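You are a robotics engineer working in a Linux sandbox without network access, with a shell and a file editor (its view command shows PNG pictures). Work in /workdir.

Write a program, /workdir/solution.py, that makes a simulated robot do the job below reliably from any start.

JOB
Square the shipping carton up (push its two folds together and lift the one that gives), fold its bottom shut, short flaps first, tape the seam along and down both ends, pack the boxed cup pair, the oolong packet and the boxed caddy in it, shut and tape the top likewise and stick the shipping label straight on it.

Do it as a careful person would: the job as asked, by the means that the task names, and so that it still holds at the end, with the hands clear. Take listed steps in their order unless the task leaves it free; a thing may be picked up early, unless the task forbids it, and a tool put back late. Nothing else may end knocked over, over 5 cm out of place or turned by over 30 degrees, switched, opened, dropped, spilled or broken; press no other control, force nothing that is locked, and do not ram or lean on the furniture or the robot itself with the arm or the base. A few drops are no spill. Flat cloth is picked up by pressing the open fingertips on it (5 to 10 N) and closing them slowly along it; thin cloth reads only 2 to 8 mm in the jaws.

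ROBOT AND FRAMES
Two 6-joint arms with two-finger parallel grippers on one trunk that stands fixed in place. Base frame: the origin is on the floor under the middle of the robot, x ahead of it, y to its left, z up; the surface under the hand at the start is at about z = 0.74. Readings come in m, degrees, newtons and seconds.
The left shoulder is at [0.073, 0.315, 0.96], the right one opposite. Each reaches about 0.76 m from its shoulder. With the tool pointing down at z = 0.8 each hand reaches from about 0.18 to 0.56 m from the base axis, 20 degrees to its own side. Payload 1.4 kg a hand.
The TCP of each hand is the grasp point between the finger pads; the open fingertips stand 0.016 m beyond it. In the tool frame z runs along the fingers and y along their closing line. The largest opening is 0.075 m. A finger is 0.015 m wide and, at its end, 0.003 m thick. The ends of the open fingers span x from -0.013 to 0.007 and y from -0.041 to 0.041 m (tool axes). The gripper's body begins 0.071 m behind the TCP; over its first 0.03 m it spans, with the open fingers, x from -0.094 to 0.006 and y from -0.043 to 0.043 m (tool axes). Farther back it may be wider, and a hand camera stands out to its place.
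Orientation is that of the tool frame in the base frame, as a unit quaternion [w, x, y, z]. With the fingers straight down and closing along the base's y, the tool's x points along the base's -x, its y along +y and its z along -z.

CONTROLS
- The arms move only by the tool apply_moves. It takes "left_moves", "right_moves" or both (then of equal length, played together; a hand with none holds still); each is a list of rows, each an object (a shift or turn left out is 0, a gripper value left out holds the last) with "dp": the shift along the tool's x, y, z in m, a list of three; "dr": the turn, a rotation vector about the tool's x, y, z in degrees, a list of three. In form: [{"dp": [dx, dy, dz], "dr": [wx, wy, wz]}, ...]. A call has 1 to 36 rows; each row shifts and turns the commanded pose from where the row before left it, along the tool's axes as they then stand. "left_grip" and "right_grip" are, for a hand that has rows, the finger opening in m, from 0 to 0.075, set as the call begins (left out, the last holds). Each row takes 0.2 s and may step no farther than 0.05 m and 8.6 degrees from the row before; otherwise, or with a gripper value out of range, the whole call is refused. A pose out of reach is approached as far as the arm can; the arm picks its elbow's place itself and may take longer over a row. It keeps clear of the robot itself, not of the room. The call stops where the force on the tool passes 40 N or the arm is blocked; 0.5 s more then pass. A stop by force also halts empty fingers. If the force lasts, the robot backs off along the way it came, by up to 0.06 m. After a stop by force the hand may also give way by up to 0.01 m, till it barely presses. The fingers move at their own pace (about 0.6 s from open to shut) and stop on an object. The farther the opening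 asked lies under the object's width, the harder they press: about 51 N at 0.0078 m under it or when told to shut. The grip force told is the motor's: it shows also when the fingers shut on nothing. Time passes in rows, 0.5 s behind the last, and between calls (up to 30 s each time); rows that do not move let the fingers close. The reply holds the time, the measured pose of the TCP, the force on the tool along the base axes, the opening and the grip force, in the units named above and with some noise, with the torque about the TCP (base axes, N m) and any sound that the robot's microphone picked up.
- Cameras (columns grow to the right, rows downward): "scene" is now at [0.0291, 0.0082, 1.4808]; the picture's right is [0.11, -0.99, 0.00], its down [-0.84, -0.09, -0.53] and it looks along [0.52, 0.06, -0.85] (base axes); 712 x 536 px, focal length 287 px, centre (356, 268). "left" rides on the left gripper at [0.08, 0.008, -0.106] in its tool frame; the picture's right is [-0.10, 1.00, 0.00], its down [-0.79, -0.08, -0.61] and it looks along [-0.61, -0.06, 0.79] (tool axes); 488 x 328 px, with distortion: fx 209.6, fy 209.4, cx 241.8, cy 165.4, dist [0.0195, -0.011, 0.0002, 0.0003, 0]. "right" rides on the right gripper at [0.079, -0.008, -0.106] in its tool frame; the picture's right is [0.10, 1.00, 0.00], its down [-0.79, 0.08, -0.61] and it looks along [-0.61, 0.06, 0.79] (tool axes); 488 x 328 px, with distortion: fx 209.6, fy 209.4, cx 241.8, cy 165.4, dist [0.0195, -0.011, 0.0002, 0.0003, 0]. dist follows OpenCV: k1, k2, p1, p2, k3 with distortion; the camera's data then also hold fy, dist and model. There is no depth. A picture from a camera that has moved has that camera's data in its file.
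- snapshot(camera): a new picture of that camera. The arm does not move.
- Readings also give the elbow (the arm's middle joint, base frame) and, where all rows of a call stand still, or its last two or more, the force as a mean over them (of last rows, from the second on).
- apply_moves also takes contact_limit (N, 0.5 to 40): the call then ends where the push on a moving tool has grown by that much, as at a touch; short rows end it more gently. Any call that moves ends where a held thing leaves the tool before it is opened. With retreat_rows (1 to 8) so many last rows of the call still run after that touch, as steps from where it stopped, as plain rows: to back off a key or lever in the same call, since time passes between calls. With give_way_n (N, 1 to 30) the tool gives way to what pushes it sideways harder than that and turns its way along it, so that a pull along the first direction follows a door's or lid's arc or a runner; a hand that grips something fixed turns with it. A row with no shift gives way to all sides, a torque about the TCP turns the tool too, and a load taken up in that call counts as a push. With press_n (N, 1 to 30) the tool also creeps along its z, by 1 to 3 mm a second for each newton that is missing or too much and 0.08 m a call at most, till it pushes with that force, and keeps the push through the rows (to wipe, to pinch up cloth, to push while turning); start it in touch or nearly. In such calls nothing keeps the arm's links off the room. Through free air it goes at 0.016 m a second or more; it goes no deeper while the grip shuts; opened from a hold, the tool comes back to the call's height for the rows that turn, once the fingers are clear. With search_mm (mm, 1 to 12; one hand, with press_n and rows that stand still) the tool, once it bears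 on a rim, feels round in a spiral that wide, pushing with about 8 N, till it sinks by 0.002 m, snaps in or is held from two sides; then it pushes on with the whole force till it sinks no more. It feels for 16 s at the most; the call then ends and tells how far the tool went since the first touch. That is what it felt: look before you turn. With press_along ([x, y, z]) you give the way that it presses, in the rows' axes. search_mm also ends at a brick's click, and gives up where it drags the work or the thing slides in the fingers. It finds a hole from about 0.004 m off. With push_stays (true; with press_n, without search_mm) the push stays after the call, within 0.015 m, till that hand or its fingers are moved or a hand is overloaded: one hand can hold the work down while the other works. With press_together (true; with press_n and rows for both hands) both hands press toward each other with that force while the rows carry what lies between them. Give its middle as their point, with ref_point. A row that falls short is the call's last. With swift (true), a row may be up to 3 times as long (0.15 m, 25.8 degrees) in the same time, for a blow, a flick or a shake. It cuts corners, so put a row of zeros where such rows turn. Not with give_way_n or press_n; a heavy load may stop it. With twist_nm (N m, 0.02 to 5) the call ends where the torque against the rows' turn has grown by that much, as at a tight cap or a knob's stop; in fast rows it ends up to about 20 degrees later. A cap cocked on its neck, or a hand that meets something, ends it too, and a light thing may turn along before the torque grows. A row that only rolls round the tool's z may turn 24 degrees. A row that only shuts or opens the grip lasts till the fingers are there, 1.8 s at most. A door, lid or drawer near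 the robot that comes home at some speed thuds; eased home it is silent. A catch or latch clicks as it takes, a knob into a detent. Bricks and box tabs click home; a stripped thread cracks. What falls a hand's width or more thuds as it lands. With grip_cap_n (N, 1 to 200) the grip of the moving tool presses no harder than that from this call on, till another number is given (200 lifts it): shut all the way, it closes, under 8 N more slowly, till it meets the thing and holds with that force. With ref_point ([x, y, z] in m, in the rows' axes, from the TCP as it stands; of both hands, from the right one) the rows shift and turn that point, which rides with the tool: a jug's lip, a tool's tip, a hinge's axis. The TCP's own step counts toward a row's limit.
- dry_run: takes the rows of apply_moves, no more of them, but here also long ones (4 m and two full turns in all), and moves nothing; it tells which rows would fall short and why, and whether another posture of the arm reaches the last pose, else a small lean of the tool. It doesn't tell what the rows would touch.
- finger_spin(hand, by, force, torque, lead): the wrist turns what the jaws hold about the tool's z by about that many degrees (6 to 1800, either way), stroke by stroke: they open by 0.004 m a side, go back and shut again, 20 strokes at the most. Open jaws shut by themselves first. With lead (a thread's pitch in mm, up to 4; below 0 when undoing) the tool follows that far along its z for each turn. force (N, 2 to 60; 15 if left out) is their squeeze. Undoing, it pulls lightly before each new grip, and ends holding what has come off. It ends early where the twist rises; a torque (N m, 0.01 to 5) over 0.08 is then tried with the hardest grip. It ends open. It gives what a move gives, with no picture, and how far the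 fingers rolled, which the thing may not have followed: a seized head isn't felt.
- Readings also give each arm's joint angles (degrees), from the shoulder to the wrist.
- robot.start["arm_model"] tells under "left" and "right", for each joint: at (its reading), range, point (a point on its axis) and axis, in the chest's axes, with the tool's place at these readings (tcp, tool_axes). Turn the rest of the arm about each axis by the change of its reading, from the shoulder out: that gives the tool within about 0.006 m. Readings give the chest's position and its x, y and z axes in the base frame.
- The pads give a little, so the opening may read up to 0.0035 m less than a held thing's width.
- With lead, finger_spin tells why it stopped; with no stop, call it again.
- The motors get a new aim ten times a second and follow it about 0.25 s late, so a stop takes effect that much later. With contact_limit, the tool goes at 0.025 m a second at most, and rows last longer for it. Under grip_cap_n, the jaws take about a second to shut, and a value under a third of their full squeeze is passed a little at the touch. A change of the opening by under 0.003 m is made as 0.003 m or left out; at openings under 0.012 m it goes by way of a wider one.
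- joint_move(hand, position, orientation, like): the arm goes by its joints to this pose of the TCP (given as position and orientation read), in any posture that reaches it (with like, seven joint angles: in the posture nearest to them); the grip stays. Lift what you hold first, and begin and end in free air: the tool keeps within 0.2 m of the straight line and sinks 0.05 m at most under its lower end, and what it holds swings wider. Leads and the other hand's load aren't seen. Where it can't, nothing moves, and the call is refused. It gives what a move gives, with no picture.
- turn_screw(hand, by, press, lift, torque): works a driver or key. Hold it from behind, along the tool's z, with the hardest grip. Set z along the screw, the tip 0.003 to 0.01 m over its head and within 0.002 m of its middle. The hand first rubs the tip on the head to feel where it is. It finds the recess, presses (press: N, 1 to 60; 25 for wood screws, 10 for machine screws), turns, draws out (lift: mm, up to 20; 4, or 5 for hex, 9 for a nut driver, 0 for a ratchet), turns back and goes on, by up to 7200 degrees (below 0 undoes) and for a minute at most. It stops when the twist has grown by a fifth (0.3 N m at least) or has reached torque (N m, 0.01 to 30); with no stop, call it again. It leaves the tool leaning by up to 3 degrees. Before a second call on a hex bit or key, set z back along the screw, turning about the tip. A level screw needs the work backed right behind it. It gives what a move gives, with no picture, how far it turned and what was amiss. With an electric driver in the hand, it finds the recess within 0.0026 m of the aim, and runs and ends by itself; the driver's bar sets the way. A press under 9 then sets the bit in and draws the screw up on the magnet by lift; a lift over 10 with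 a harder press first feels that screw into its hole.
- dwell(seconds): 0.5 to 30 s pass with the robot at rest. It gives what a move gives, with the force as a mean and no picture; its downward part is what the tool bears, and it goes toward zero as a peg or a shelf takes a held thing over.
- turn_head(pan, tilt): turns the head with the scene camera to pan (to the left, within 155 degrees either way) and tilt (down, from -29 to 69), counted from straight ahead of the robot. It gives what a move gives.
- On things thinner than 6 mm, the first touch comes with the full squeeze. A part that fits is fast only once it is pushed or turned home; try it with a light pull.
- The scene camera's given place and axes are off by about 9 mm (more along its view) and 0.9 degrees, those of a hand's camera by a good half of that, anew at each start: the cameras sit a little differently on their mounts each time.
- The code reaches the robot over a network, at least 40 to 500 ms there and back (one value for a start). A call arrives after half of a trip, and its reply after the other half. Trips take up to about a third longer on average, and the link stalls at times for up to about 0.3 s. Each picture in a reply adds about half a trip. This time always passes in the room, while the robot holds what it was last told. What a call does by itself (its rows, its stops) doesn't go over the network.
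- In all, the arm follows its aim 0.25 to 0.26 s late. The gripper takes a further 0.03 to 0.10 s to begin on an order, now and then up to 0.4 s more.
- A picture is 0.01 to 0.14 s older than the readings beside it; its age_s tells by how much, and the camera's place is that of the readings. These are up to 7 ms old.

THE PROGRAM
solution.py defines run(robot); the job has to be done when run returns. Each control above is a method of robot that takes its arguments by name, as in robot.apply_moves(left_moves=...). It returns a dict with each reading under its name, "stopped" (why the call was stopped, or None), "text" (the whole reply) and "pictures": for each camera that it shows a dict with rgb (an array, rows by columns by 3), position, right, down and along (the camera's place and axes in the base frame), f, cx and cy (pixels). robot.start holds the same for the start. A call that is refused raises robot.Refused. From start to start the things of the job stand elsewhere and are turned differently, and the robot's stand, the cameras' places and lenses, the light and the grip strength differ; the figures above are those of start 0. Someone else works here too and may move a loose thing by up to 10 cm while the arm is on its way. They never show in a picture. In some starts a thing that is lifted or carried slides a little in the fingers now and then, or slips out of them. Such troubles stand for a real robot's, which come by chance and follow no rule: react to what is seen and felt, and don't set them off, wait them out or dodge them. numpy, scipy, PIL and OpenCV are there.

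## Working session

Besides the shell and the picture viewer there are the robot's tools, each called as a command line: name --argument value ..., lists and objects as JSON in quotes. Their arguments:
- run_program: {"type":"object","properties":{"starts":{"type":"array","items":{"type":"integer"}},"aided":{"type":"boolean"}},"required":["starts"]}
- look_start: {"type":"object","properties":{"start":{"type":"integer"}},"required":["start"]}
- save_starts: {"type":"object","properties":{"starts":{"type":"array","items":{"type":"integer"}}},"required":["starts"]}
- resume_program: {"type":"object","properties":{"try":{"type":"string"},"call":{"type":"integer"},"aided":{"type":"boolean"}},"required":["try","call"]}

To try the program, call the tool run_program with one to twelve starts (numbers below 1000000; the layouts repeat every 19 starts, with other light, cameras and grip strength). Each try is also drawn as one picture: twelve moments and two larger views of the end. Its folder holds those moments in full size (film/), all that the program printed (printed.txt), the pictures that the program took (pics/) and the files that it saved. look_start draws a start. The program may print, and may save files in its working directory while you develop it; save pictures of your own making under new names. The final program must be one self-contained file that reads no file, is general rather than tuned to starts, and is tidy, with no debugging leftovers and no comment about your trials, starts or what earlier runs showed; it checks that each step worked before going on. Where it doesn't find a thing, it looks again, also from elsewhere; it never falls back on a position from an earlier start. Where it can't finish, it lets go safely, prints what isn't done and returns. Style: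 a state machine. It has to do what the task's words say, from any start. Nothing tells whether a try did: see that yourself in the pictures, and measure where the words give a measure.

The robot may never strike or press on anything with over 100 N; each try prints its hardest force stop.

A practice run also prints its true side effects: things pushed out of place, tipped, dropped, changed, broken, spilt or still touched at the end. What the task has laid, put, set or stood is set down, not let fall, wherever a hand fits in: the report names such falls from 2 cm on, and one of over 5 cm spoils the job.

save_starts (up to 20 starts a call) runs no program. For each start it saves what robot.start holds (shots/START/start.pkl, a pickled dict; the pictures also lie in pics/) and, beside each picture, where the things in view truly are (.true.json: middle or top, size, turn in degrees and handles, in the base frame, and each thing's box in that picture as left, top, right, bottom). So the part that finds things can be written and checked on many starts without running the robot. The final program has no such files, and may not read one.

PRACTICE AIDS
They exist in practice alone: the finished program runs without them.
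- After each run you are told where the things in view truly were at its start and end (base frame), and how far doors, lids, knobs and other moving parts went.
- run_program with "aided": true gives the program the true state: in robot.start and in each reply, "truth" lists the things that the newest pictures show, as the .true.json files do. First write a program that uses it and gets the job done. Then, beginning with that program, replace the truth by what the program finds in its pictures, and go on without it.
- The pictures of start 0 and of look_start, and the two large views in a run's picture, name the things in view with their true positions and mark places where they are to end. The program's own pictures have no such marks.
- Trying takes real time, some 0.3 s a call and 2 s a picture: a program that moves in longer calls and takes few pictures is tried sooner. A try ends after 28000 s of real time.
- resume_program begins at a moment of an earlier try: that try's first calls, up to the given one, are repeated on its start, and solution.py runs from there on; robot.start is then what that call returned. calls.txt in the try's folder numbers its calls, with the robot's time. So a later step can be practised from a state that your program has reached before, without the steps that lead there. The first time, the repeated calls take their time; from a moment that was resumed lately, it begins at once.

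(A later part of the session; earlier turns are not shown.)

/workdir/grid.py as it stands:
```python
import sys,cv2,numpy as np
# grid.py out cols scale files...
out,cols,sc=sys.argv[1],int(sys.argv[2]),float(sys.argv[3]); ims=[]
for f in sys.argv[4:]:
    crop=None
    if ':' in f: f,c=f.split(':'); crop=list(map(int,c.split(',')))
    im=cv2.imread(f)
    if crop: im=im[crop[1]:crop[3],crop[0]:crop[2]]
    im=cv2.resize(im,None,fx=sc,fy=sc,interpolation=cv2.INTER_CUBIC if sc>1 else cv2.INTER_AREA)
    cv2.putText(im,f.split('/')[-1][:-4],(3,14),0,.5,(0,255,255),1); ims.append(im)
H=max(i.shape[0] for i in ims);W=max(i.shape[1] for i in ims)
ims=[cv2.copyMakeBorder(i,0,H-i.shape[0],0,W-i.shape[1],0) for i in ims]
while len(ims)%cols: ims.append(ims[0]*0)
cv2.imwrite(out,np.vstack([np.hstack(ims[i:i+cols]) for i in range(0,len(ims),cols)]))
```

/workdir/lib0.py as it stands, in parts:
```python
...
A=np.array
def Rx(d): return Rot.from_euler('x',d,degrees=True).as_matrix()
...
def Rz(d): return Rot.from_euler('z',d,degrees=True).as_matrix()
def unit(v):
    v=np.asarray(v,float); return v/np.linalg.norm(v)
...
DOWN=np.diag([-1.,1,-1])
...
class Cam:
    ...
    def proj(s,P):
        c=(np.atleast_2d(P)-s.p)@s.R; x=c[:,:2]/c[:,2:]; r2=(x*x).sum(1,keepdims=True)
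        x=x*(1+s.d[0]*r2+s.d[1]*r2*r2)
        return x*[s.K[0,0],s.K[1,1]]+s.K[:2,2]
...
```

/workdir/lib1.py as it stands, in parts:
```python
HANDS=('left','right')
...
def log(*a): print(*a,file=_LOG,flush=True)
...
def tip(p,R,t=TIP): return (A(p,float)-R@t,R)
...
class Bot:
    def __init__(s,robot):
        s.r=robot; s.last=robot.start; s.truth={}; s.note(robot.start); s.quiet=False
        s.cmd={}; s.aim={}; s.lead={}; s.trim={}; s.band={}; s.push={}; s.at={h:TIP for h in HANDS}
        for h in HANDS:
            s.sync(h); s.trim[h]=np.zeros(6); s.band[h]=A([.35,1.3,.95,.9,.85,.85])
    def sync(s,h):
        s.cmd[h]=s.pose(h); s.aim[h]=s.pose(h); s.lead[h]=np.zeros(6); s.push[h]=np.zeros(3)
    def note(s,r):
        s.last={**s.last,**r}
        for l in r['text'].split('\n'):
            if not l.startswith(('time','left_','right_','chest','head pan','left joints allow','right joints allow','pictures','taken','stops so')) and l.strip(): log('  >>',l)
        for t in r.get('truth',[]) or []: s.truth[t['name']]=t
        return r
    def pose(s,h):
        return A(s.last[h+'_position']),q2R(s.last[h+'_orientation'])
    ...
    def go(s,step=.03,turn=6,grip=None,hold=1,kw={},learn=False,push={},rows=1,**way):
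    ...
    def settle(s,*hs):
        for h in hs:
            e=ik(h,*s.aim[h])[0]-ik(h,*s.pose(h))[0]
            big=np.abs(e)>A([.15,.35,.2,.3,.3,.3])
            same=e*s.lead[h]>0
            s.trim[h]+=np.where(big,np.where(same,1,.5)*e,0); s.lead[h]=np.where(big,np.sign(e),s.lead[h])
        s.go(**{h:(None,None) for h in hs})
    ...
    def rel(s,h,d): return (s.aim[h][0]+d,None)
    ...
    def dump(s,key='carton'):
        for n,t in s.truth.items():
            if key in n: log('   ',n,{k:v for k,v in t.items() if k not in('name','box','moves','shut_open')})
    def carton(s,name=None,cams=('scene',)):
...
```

View /workdir/start0/pics/000_scene.png

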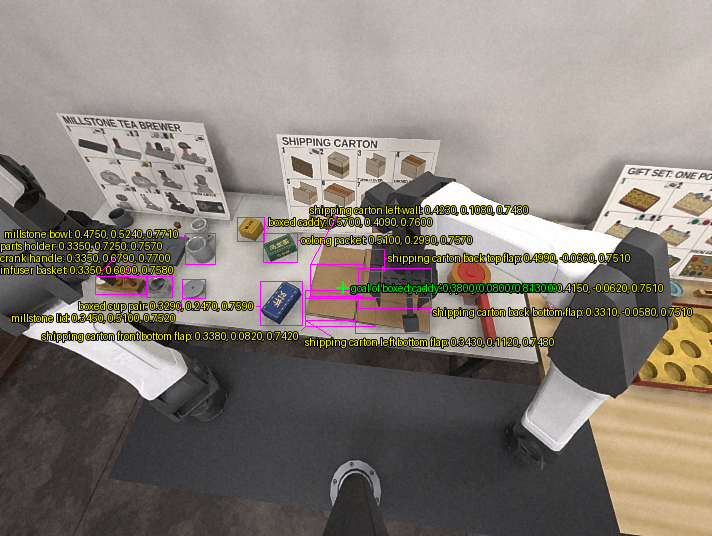

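```bash
cd /workdir; ls runs/012_start2 runs/005_start17 runs/003_start17; cat runs/012_start2/log.txt | tail -60; cat runs/012_start2/calls.txt | tail -50
```

```text
runs/003_start17:
calls.txt
film
film.png
pics
printed.txt
s0.pkl
s0.png
s1.pkl
s1.png
solution.py
v0.pkl
v0.png
v1.pkl
v1.png
v2.pkl
v2.png
v3.pkl
v3.png
v4.pkl
v4.png
v5.pkl
v5.png
v6.pkl
v6.png
v7.pkl
v7.png

runs/005_start17:
calls.txt
film
film.png
pics
printed.txt
s0.pkl
s0.png
solution.py
v0.pkl
v0.png
v1.pkl
v1.png
v2.pkl
v2.png
v3.pkl
v3.png
v4.pkl
v4.png
v5.pkl
v5.png

runs/012_start2:
c_l.pkl
c_l.png
c_r.pkl
c_r.png
c_s.pkl
c_s.png
calls.txt
film
film.png
log.txt
pics
printed.txt
solution.py
t105_s.pkl
t105_s.png
t15_s.pkl
t15_s.png
t30_s.pkl
t30_s.png
t45_s.pkl
t45_s.png
t60_s.pkl
t60_s.png
t75_s.pkl
t75_s.png
t90_s.pkl
t90_s.png
t32.1 l [0.4459 0.2165 0.7558] e [-2 -3  2] [0.7 0.1 0.6] F [-3.3  7.2  0.1] w 0.0
t32.1 r [ 0.4309 -0.1361  0.8001] e [0 4 8] [0.2 0.5 0.8] F [ 3.1 -8.5 -0.5] w 0.0
   CARTON t15 front c [0.447, 0.109, 0.748] yaw -93.0 tilt 3 |in [0.406, 0.115, 0.819] -93.0 | bbf=0 btf=0 bw=171 fbf=0 ftf=0 lbf=0 ltf=0 lw=8 rbf=0 rw=8
t33.8 l [0.4479 0.2225 0.755 ] e [0 2 1] [ 1.7 -0.6  0.4] F [-2.7  4.5  0.1] w 0.0
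t33.8 r [ 0.4327 -0.1268  0.8289] e [ 1 -1  3] [-1.2  0.6  0.6] F [-0.3 -5.5 -0.8] w 0.0
   CARTON t30 front c [0.449, 0.114, 0.756] yaw -93.0 tilt 8 |in [0.408, 0.127, 0.827] -93.0 | bbf=0 btf=0 bw=171 fbf=0 ftf=0 lbf=0 ltf=0 lw=8 rbf=0 rw=8
t35.5 l [0.4506 0.2288 0.7548] e [3 8 1] [ 2.9 -1.   0.5] F [-4.7  5.3  1.6] w 0.0
t35.5 r [ 0.4339 -0.1128  0.857 ] e [ 1 -9  1] [-2.8  0.9 -0.1] F [-0.7 -7.9  0.1] w 0.0
   CARTON t45 front c [0.452, 0.122, 0.765] yaw -93.0 tilt 13 |in [0.41, 0.141, 0.835] -93.0 | bbf=0 btf=0 bw=171 fbf=0 ftf=0 lbf=0 ltf=0 lw=8 rbf=0 rw=8
t37.2 l [0.4509 0.2299 0.7559] e [3 9 3] [ 2.5 -1.2  1.3] F [-2.5  4.5  1.3] w 0.0
t37.2 r [ 0.4295 -0.0796  0.8759] e [-5 -5 -2] [-4.4  1.6  0.5] F [-1.2 -4.5  0.7] w 0.0
   CARTON t60 front c [0.45, 0.119, 0.748] yaw -94.0 tilt 2 |in [0.407, 0.125, 0.819] -94.0 | bbf=0 btf=0 bw=131 fbf=0 ftf=0 lbf=0 ltf=0 lw=48 rbf=0 rw=48
t38.9 l [0.451  0.2236 0.7603] e [3 2 8] [ 0.9 -0.8  1.4] F [-3.   2.1  2.1] w 0.0
t38.9 r [ 0.4315 -0.0387  0.8935] e [-5  1  1] [-2.5  1.   0.6] F [-3.4 -3.1  0.6] w 0.0
   CARTON t75 front c [0.449, 0.112, 0.746] yaw -95.0 tilt 2 |in [0.407, 0.112, 0.818] -95.0 | bbf=0 btf=0 bw=104 fbf=0 lbf=0 ltf=0 lw=75 rbf=0 rtf=0 rw=75
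t40.6 l [0.4505 0.2206 0.7631] e [ 3 -1 11] [ 0.5 -0.7  1.4] F [-2.9  1.7  3.4] w 0.0
t40.6 r [0.4368 0.0017 0.9002] e [-1  5  3] [-0.9  0.2  1. ] F [-3.3 -3.3  1.7] w 0.0
   CARTON t90 front c [0.45, 0.108, 0.748] yaw -94.0 tilt 4 |in [0.408, 0.106, 0.82] -94.0 | bbf=0 btf=0 bw=84 fbf=0 lbf=0 ltf=0 lw=95 rbf=0 rtf=0 rw=95
t42.3 l [0.4501 0.2189 0.7659] e [ 2 -3 14] [ 0.  -0.3  1.2] F [-3.5  2.5  4.7] w 0.0
t42.3 r [0.4366 0.0397 0.8937] e [-4  6  1] [-0.8  0.1  1.1] F [-4.7 -3.1  1.2] w 0.0
   CARTON t105 front c [0.45, 0.106, 0.75] yaw -94.0 tilt 5 |in [0.408, 0.103, 0.822] -94.0 | bbf=0 btf=0 bw=66 fbf=0 ftf=0 lbf=0 ltf=0 lw=113 rbf=0 rtf=0 rw=113
t43.7 l [0.4509 0.2205 0.766 ] e [ 3 -1 14] [-0.1 -0.2  1.4] F [-4.6 -0.6  4.9] w 0.0
t43.7 r [0.4408 0.0403 0.8966] e [1 7 4] [-0.8 -0.6  0.7] F [-2.9 -3.   0.1] w 0.0
   CARTON None front c [0.451, 0.106, 0.752] yaw -93.0 tilt 4 |in [0.409, 0.103, 0.824] -93.0 | bbf=0 btf=0 bw=66 fbf=0 ftf=0 lbf=0 ltf=0 lw=113 rbf=0 rtf=0 rw=113
t45.2 r [0.4411 0.0153 0.8997] e [1 2 2] [-1.4  0.3  0.3] F [3.4 0.8 1.1] w 0.0
   CARTON None front c [0.451, 0.106, 0.75] yaw -93.0 tilt 5 |in [0.409, 0.102, 0.822] -93.0 | bbf=0 btf=0 bw=75 fbf=0 ftf=0 lbf=0 ltf=0 lw=104 rbf=0 rtf=0 rw=104
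t46.7 r [ 0.439  -0.0147  0.9009] e [-1  2  3] [-1.4  0.8  0.5] F [ 4.   1.2 -0.2] w 0.0
   CARTON None front c [0.451, 0.106, 0.75] yaw -93.0 tilt 5 |in [0.409, 0.102, 0.822] -93.0 | bbf=0 btf=0 bw=88 fbf=0 lbf=0 ltf=0 lw=91 rbf=0 rtf=0 rw=91
t48.1 r [ 0.4401 -0.0435  0.9008] e [0 3 3] [-1.2  0.4  0.4] F [2.9 1.4 0.7] w 0.0
   CARTON None front c [0.451, 0.106, 0.749] yaw -93.0 tilt 4 |in [0.409, 0.103, 0.821] -93.0 | bbf=0 btf=0 bw=122 fbf=0 ftf=0 lbf=0 ltf=0 lw=57 rbf=0 rw=57
t50.0 r [ 0.4408 -0.0833  0.9015] e [1 3 4] [-1.1  0.6  0.5] F [ 3.2  1.  -0.7] w 0.0
   CARTON None front c [0.451, 0.106, 0.749] yaw -93.0 tilt 4 |in [0.409, 0.103, 0.821] -93.0 | bbf=0 btf=0 bw=123 fbf=0 ftf=0 lbf=0 ltf=0 lw=56 rbf=0 rw=56
   CARTON c front c [0.451, 0.105, 0.75] yaw -94.0 tilt 5 |in [0.409, 0.102, 0.821] -94.0 | bbf=0 btf=0 bw=123 fbf=0 ftf=0 lbf=0 ltf=0 lw=56 rbf=0 rtf=0 rw=56
14 15.3 s apply_moves
15 15.4 s snapshot
16 17.0 s apply_moves
17 17.1 s snapshot
18 18.7 s apply_moves
19 19.6 s apply_moves
20 19.7 s snapshot
21 20.7 s apply_moves
22 21.7 s apply_moves
23 23.6 s apply_moves
24 24.6 s apply_moves
25 25.8 s apply_moves
26 27.1 s apply_moves
27 27.2 s snapshot
28 27.3 s snapshot
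29 27.4 s snapshot
30 29.0 s apply_moves
31 30.6 s apply_moves
32 30.6 s snapshot
33 30.8 s snapshot
34 30.9 s snapshot
35 30.9 s snapshot
36 32.1 s apply_moves
37 32.2 s snapshot
38 33.8 s apply_moves
39 33.9 s snapshot
40 35.5 s apply_moves
41 35.6 s snapshot
42 37.2 s apply_moves
43 37.3 s snapshot
44 38.9 s apply_moves
45 38.9 s snapshot
46 40.6 s apply_moves
47 40.6 s snapshot
48 42.3 s apply_moves
49 42.3 s snapshot
50 43.7 s apply_moves
51 43.8 s snapshot
52 45.2 s apply_moves
53 45.3 s snapshot
54 46.7 s apply_moves
55 46.7 s snapshot
56 48.1 s apply_moves
57 48.2 s snapshot
58 50.0 s apply_moves
59 50.0 s snapshot
60 60.6 s dwell
61 60.7 s snapshot
62 60.8 s snapshot
63 60.9 s snapshot
```

```bash
cd /workdir; python3 grid.py tmp/a.png 3 1.2 runs/003_start17/v0.png runs/003_start17/v1.png runs/003_start17/v2.png runs/003_start17/v3.png runs/003_start17/v4.png runs/003_start17/v5.png runs/003_start17/v6.png runs/003_start17/v7.png; python3 grid.py tmp/b.png 3 1.2 runs/005_start17/v?.png
```

```text
(no output)
```

View /workdir/tmp/a.png

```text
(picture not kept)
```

View /workdir/tmp/b.png

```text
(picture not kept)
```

```bash
cd /workdir; python3 grid.py tmp/a.png 2 4 runs/005_start17/v5.png:130,0,290,130 runs/005_start17/v2.png:150,50,310,180 runs/003_start17/v3.png:180,20,340,150 runs/005_start17/v4.png:130,10,290,140; cat e3.py e4.py | head -80
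```

```text
def run(robot):
    b=Bot(robot)
    b.go(right=([.28,-.05,.93],Rz(80)@DOWN))
    b.snap('scene','s0'); b.dump('gun')
    g=b.truth['red tape gun']; T=A(g['centre'])+Rz(g['yaw'])@Ry(g['tilt'])@[.13,-.035,0]; print(T)
    k=0
    for az,el,roll in [(100,85,60),(100,60,60),(130,35,30),(130,5,0),(100,10,0),(70,30,90),(100,75,-90)]:
        p,R=view('left',T,.16,az,el,24,roll); q,m=ik('left',p,R); print(q,m)
        if m<0: continue
        r=b.go(left=(p,R)); b.snap('left','v%d'%k); k+=1
        if np.linalg.norm(b.pose('left')[0]-p)>.03: b.cmd['left']=b.pose('left')
    b.dump('gun')
def run(robot):
    b=Bot(robot)
    RL=Rx(-25)@DOWN; RR=Rx(15)@DOWN
    L=tip([.385,.195,.78],RL); Rr=tip([.385,-.185,.78],RR)
    b.go(left=[([.385,.25,.9],RL),L],right=[([.385,-.21,.9],RR),Rr],grip={'left':0,'right':0})
    b.settle('left','right')
    b.go(step=.005,left=b.rel('left',[0,0,-.036]),right=b.rel('right',[0,0,-.036]))
    b.settle('left','right')
    b.carton('a',('scene','left','right'))
    for i in range(4):
        b.go(step=.005,left=b.rel('left',[0,-.008,0]),right=b.rel('right',[0,.008,0]))
    b.carton('b',('scene','left','right'))
    for i in range(4):
        b.go(step=.005,right=b.rel('right',[0,.002,.012])); b.carton()
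    b.carton('c',('scene','left','right'))
    b.end()
```

View /workdir/tmp/a.png

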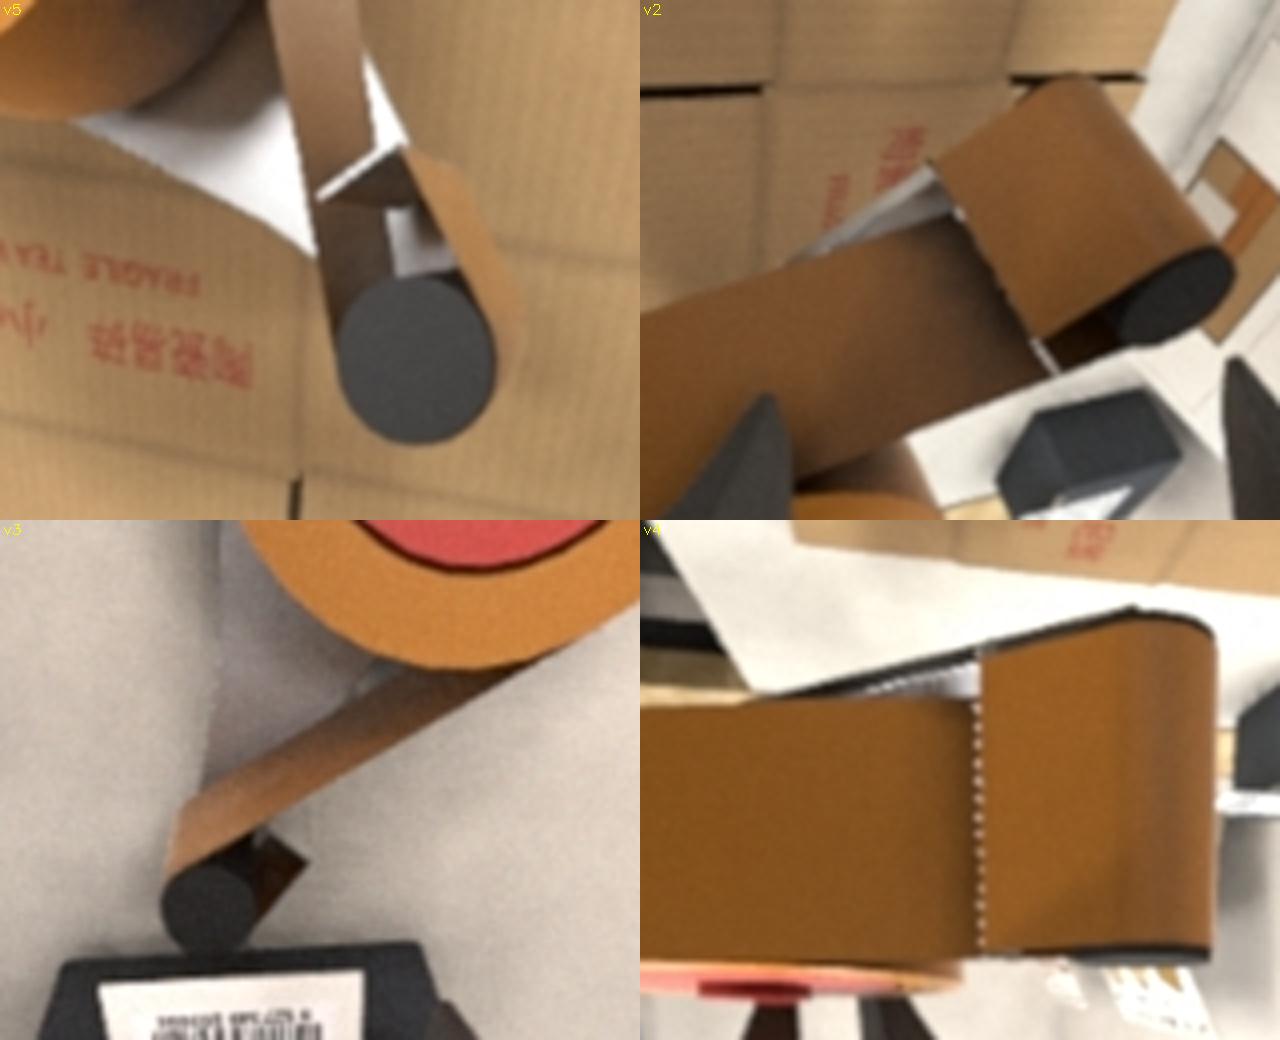

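```bash
cd /workdir; cat > rect.py <<'E'
from lib0 import *
import sys
def rect(cam,z,x0,x1,y0,y1,res=.0005):
    xs=np.arange(x1,x0,-res); ys=np.arange(y1,y0,-res)
    X,Y=np.meshgrid(xs,ys,indexing='ij'); P=np.c_[X.ravel(),Y.ravel(),np.full(X.size,z)]
    uv=cam.proj(P).astype(np.float32).reshape(*X.shape,2)
    im=cv2.remap(cam.rgb,uv[...,0],uv[...,1],cv2.INTER_CUBIC)[:,:,::-1].copy()
    for x in np.arange(np.ceil(x0/.02)*.02,x1,.02):
        r=int((x1-x)/res); cv2.line(im,(0,r),(12,r),(255,0,0)); cv2.putText(im,'%.2f'%x,(12,r+4),0,.35,(255,0,0))
        for y in np.arange(np.ceil(y0/.02)*.02,y1,.02): cv2.circle(im,(int((y1-y)/res),r),1,(255,255,0),-1)
    for y in np.arange(np.ceil(y0/.02)*.02,y1,.02):
        c=int((y1-y)/res); cv2.putText(im,'%d'%round(y*100),(c-10,10),0,.35,(255,0,0))
    return im
def load(f):
    r=pickle.load(open(f,'rb')); k=list(r['pictures'])[0]; return Cam(r['pictures'][k]),r
E
python3 -c "
from rect import *
ims=[]
for v,z in (('v3',.795),('v5',.795),('v4',.795),('v4',.78),('v5',.742)):
    c,r=load('runs/003_start17/%s.pkl'%v); print(c.p); ims.append(rect(c,z,.2,.58,-.38,-.21))
print([t for t in r['truth'] if 'gun' in t['name']])
cv2.imwrite('tmp/a.png',np.hstack(ims))
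"
```

```text
[ 0.4195 -0.3332  0.9862]
[ 0.3186 -0.283   0.9865]
[ 0.2506 -0.2853  0.9993]
[ 0.2506 -0.2853  0.9993]
[ 0.3186 -0.283   0.9865]
[{'name': 'red tape gun', 'centre': [0.379, -0.29, 0.769], 'size': [0.307, 0.125, 0.058], 'yaw': 0.0, 'tilt': 0, 'foot_top_z': [0.74, 0.798], 'handles': [[0.285, -0.307, 0.769]]}]
```

View /workdir/tmp/a.png

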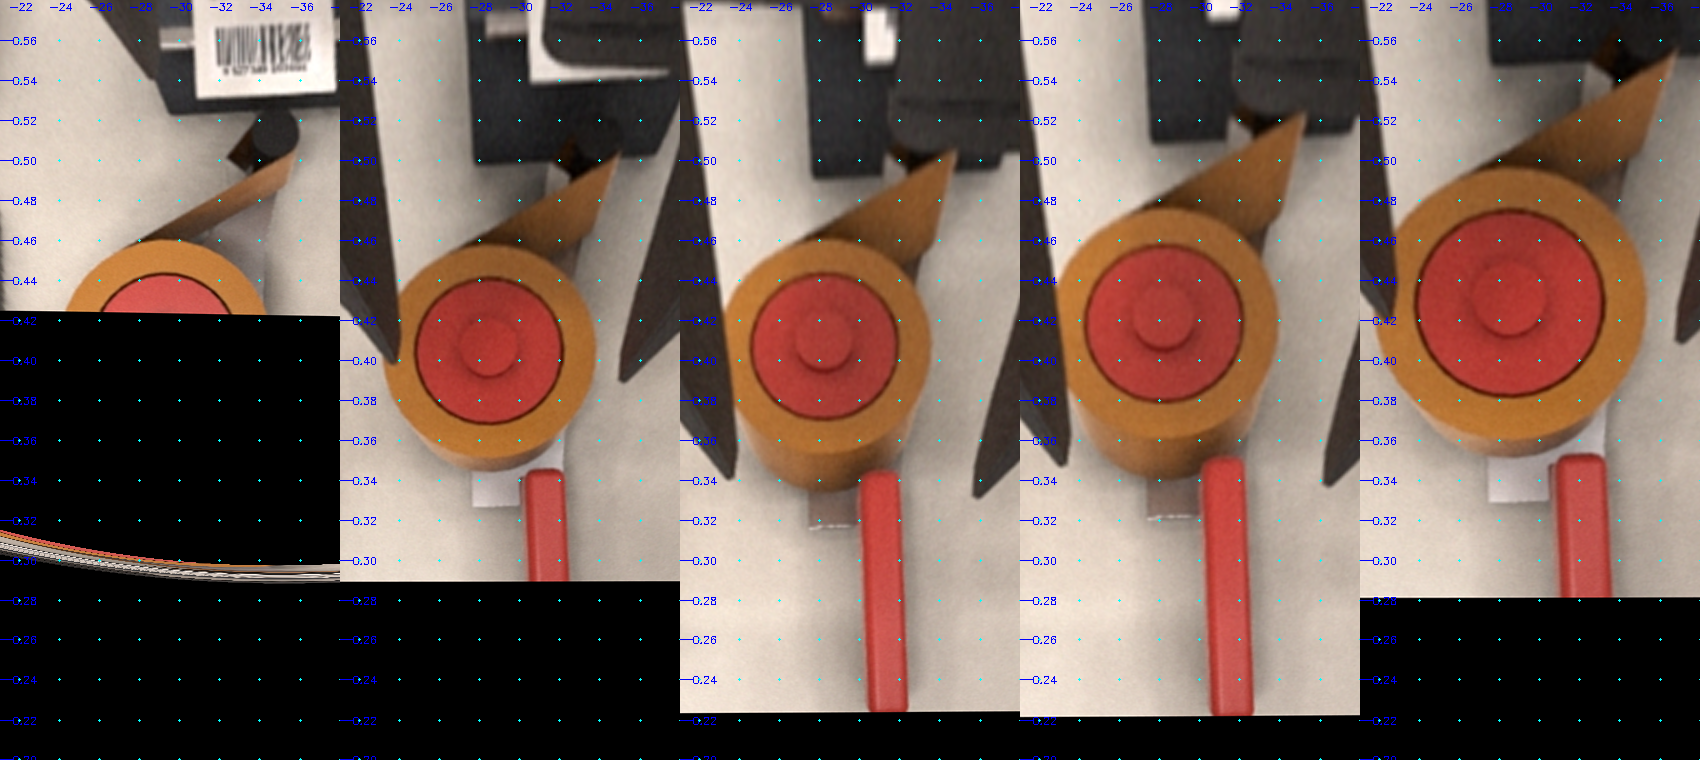

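```bash
cd /workdir; python3 - <<'E'
s=open('lib1.py').read()
s=s.replace("""        for h in HANDS:
            s.sync(h); s.trim[h]=np.zeros(6); s.band[h]=A([.35,1.3,.95,.9,.85,.85])
""","""        for h in HANDS:
            s.sync(h); s.trim[h]=np.zeros(6); s.band[h]=A([.35,1.3,.95,.9,.85,.85])
        s.v={}
        if globals().get('SAVED'):
            import base64
            s.__dict__.update(pickle.loads(base64.b64decode(SAVED)))
    def mark(s,name):
        pickle.dump({k:v for k,v in s.__dict__.items() if k not in('r','last')},open('mark_%s.pkl'%name,'wb'))
        open('marks.txt','a').write('%s %.3f\\n'%(name,s.last['time'])); log('MARK',name,s.last['time'])
""")
open('lib1.py','w').write(s)
E
cat > mk.sh <<'E'
#!/bin/bash
# mk.sh eN.py [run mark]
cat lib0.py lib1.py lib2.py "$1" > solution.py
if [ -n "$2" ]; then d=$(ls -d runs/$2*); echo "SAVED='$(base64 -w0 $d/mark_$3.pkl)'" >> solution.py
python3 - <<P
t=[float(l.split()[1]) for l in open('$d/marks.txt') if l.split()[0]=='$3'][-1]
c=[l.split() for l in open('$d/calls.txt') if l[0].isdigit()]
print('$d',t,[x for x in c if abs(float(x[1])-t)<.15])
P
fi
python3 -m py_compile solution.py
E
cat > lib2.py <<'E'
def square(b,zl=.7425,zr=.750):
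    RL=Rx(-42)@DOWN; RR=Rx(42)@DOWN
    b.carton(); c=b.truth['shipping carton']; X,Y,_=c['centre']; Z=Rz(c['yaw']+90); C=A([X,Y,0])
    L=tip(C+Z@[0,.112,.77],Z@RL); Rr=tip(C+Z@[0,-.252,.77],Z@RR)
    b.go(left=[([X,Y+.13,.9],RL),L],right=[([X,Y-.24,.9],RR),Rr],grip={'left':0,'right':0})
    b.quiet=True
    b.settle('left','right')
    b.go(step=.005,left=b.rel('left',[0,0,zl-.77]),right=b.rel('right',[0,0,zr-.77]))
    b.settle('left','right')
    b.quiet=False
    b.go(step=.005,left=b.rel('left',Z@[0,-.01,0]),right=b.rel('right',Z@[0,.01,0]))
    b.go(rows=3,left=(None,None),right=(None,None),push={'left':Z@[0,-6,0],'right':Z@[0,6,0]})
    b.go(step=.005,right=b.rel('right',[0,0,.015]))
    for F in (14,22):
        b.go(rows=4,left=(None,None),right=(None,None),push={'left':Z@[0,-F,-.05*F],'right':Z@[0,F,0]}); b.carton()
        if b.cut or b.truth['shipping carton left wall']['now']>5: break
    return C,Z
E
cat > e9.py <<'E'
def run(robot):
    b=Bot(robot)
    C,Z=square(b)
    def at(th,r=.142,dy=0,R=Rx(42)@DOWN):
        t=math.radians(th); return tip(C+Z@[0,dy-.1-r*math.cos(t),.7435+r*math.sin(t)],Z@R)
    for th,F in((12,14),(20,12),(30,9),(45,6),(60,4),(75,4),(90,3),(105,3)):
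        t=math.radians(th); d=Z@unit([0,.2+.14*math.cos(t),-.14*math.sin(t)])
        b.go(step=.012,left=(None,None),right=at(th),push={'left':-F*d*[1,1,0],'right':F*d}); b.carton('t%d'%th)
    b.mark('a')
E
./mk.sh e9.py; python3 - <<'E'
import json,glob
for i in range(19):
    t={x['name']:x for f in glob.glob('/workdir/shots/%d/pics/*.true.json'%i) for x in json.load(open(f))['things']}
    o='%2d '%i
    for k,n in (('C','shipping carton'),('gun','red tape gun'),('lab','shipping label'),('cup','boxed cup pair'),('ool','oolong packet'),('cad','boxed caddy')):
        x=t.get(n); o+=' %s(%.2f,%.2f,%d)'%(k,*x['centre'][:2],x['yaw']) if x else ' %s?'%k
    print(o)
E
```

```text
 0  C(0.42,0.08,-93) gun? lab? cup(0.33,0.25,157) ool(0.51,0.30,-54) cad(0.57,0.41,164)
 1  C(0.43,-0.01,-76) gun(0.48,-0.34,0) lab(0.68,-0.39,-90) cup(0.47,0.31,175) ool(0.52,0.21,43) cad(0.58,0.32,152)
 2  C(0.45,0.11,-90) gun? lab(0.63,-0.34,-90) cup(0.31,0.38,-35) ool(0.45,0.32,132) cad(0.55,0.42,-129)
 3  C(0.33,0.20,-63) gun(0.38,-0.15,-2) lab? cup(0.28,0.43,-117) ool(0.48,0.34,88) cad(0.45,0.52,-99)
 4  C(0.48,0.10,-76) gun? lab(0.73,-0.34,-90) cup(0.46,0.40,-154) ool(0.59,0.27,7) cad(0.68,0.38,14)
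 5  C(0.48,0.12,-90) gun(0.48,-0.24,0) lab(0.68,-0.28,-90) cup(0.40,0.32,-71) ool(0.57,0.32,-108) cad(0.66,0.37,99)
 6  C(0.33,-0.03,-94) gun? lab(0.58,-0.43,-91) cup(0.30,0.20,-160) ool(0.42,0.12,171) cad(0.46,0.24,9)
 7  C? gun? lab(0.13,-0.62,-134) cup(0.33,0.06,-136) ool(0.44,-0.05,150) cad(0.55,-0.10,110)
 8  C(0.33,0.10,-65) gun(0.38,-0.24,0) lab(0.58,-0.27,-88) cup(0.35,0.41,-32) ool(0.37,0.29,94) cad(0.27,0.30,158)
 9  C(0.42,-0.02,-82) gun? lab(0.63,-0.42,-91) cup(0.38,0.28,160) ool(0.36,0.17,26) cad(0.50,0.28,-13)
10  C(0.48,0.07,-90) gun? lab(0.68,-0.34,-90) cup(0.58,0.24,-38) ool(0.47,0.32,71) cad(0.64,0.34,-95)
11  C(0.37,0.11,-89) gun(0.38,-0.23,1) lab(0.58,-0.34,-87) cup(0.38,0.38,131) ool(0.57,0.38,-46) cad(0.37,0.27,-126)
12  C? gun? lab(0.53,-0.43,-90) cup(0.23,0.18,-90) ool(0.32,0.21,65) cad(0.46,0.20,-139)
13  C(0.31,0.03,-90) gun? lab(0.54,-0.27,-90) cup(0.31,0.40,-68) ool(0.22,0.21,-74) cad(0.42,0.28,53)
14  C(0.32,0.21,-60) gun(0.38,-0.19,0) lab(0.58,-0.24,-89) cup(0.29,0.46,-79) ool(0.38,0.47,79) cad(0.54,0.42,18)
15  C(0.40,0.17,-78) gun(0.43,-0.18,2) lab(0.63,-0.23,-89) cup(0.34,0.38,157) ool(0.32,0.50,-164) cad(0.52,0.47,-132)
16  C(0.31,0.05,-106) gun(0.33,-0.29,-1) lab(0.53,-0.32,-94) cup(0.25,0.29,83) ool(0.36,0.34,108) cad(0.41,0.22,-2)
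17  C(0.39,0.07,-90) gun? lab(0.58,-0.34,-90) cup(0.26,0.33,117) ool(0.49,0.25,159) cad(0.47,0.36,-118)
18  C(0.38,0.05,-82) gun(0.38,-0.25,1) lab(0.58,-0.34,-90) cup(0.41,0.25,-29) ool(0.52,0.37,176) cad(0.38,0.41,-20)
```

run_program --starts '[2]' --aided true

```text
start 2: the program ran to its end; ended at 27 s after 28 calls; force stops 0; side effects: pc carton right is still touched; pc carton back is still touched; pc carton left is still touched; pc carton left top is still touched; picture: runs/013_start2/film.png
truly, at the start (base frame, m): shipping carton middle [0.451, 0.109, 0.742], turned -90.0 degrees; boxed cup pair middle [0.312, 0.384, 0.759], turned -35.0 degrees; shipping carton inside top [0.408, 0.109, 0.813], turned -90.0 degrees; oolong packet middle [0.453, 0.318, 0.757], turned 132.0 degrees; boxed caddy middle [0.554, 0.417, 0.76], turned -129.0 degrees; shipping label middle [0.628, -0.335, 0.815], turned -90.0 degrees; shipping carton back bottom flap middle [0.366, -0.03, 0.751], turned to 0.0 degrees (shut 90.0, open 0.0); millstone lid middle [0.345, 0.51, 0.752], turned 90.0 degrees; shipping carton back wall middle [0.45, -0.031, 0.751], turned to 178.0 degrees (shut 90.0, open 0.0); shipping carton front bottom flap middle [0.367, 0.109, 0.742], turned to 0.0 degrees (shut 90.0, open 0.0); millstone bowl middle [0.475, 0.524, 0.771], turned -30.0 degrees; shipping carton left bottom flap middle [0.371, 0.14, 0.748], turned to 0.0 degrees (shut 90.0, open 0.0); shipping carton left wall middle [0.451, 0.139, 0.748], turned to 2.0 degrees (shut 90.0, open 0.0); infuser basket middle [0.335, 0.6, 0.758], turned 90.0 degrees; shipping carton back top flap middle [0.534, -0.031, 0.751], turned to 0.0 degrees (shut 90.0,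 open 0.0); shipping carton left top flap middle [0.531, 0.139, 0.748], turned to 0.0 degrees (shut 90.0, open 0.0)
truly, at the end (base frame, m): shipping carton middle [0.449, 0.107, 0.743], turned -91.0 degrees; boxed cup pair middle [0.312, 0.384, 0.759], turned -35.0 degrees; shipping carton inside top [0.407, 0.107, 0.815], turned -91.0 degrees; oolong packet middle [0.453, 0.318, 0.757], turned 132.0 degrees; boxed caddy middle [0.554, 0.417, 0.76], turned -129.0 degrees; shipping carton left wall middle [0.451, 0.231, 0.813], turned to 108.9 degrees (shut 90.0, open 0.0); shipping carton right wall middle [0.447, 0.027, 0.811], turned to 108.9 degrees (shut 90.0, open 0.0); shipping carton left top flap middle [0.531, 0.227, 0.814], turned to 3.9 degrees (shut 90.0, open 0.0); shipping carton left bottom flap middle [0.371, 0.232, 0.813], turned to 0.0 degrees (shut 90.0, open 0.0); shipping carton right top flap middle [0.527, 0.026, 0.811], turned to -0.0 degrees (shut 90.0, open 0.0); shipping carton back wall middle [0.45, 0.15, 0.88], turned to 71.1 degrees (shut 90.0, open 0.0); shipping carton right bottom flap middle [0.368, 0.028, 0.811], turned to -0.0 degrees (shut 90.0, open 0.0); shipping carton back top flap middle [0.533, 0.149, 0.88], turned to 0.0 degrees (shut 90.0, open 0.0); shipping carton front top flap middle [0.533, 0.106, 0.743], turned to 0.0 degrees (shut 90.0, open 0.0); shipping carton front bottom flap middle [0.365, 0.109, 0.743], turned to 0.0 degrees (shut 90.0, open 0.0); shipping carton back bottom flap middle [0.366, 0.152, 0.88], turned to 0.0 degrees (shut 90.0, open 0.0)
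truly, parts that move: shipping carton back bottom flap turns from 90 (shut) to 0 (open) degrees: 0 at the start, 0 to 0 on the way, 0 at the end; shipping carton back wall turns from 90 (shut) to 0 (open) degrees: 178 at the start, 71.1 to 178 on the way, 71.1 at the end; shipping carton front bottom flap turns from 90 (shut) to 0 (open) degrees: 0 at the start, 0 to 0 on the way, 0 at the end; shipping carton left bottom flap turns from 90 (shut) to 0 (open) degrees: 0 at the start, 0 to 0 on the way, 0 at the end; shipping carton left wall turns from 90 (shut) to 0 (open) degrees: 2 at the start, 2 to 108.9 on the way, 108.9 at the end; shipping carton back top flap turns from 90 (shut) to 0 (open) degrees: 0 at the start, 0 to 0 on the way, 0 at the end; shipping carton left top flap turns from 90 (shut) to 0 (open) degrees: 0 at the start, 0 to 3.9 on the way, 3.9 at the end; shipping carton front top flap turns from 90 (shut) to 0 (open) degrees: 0 at the start, 0 to 0.1 on the way, 0 at the end
```

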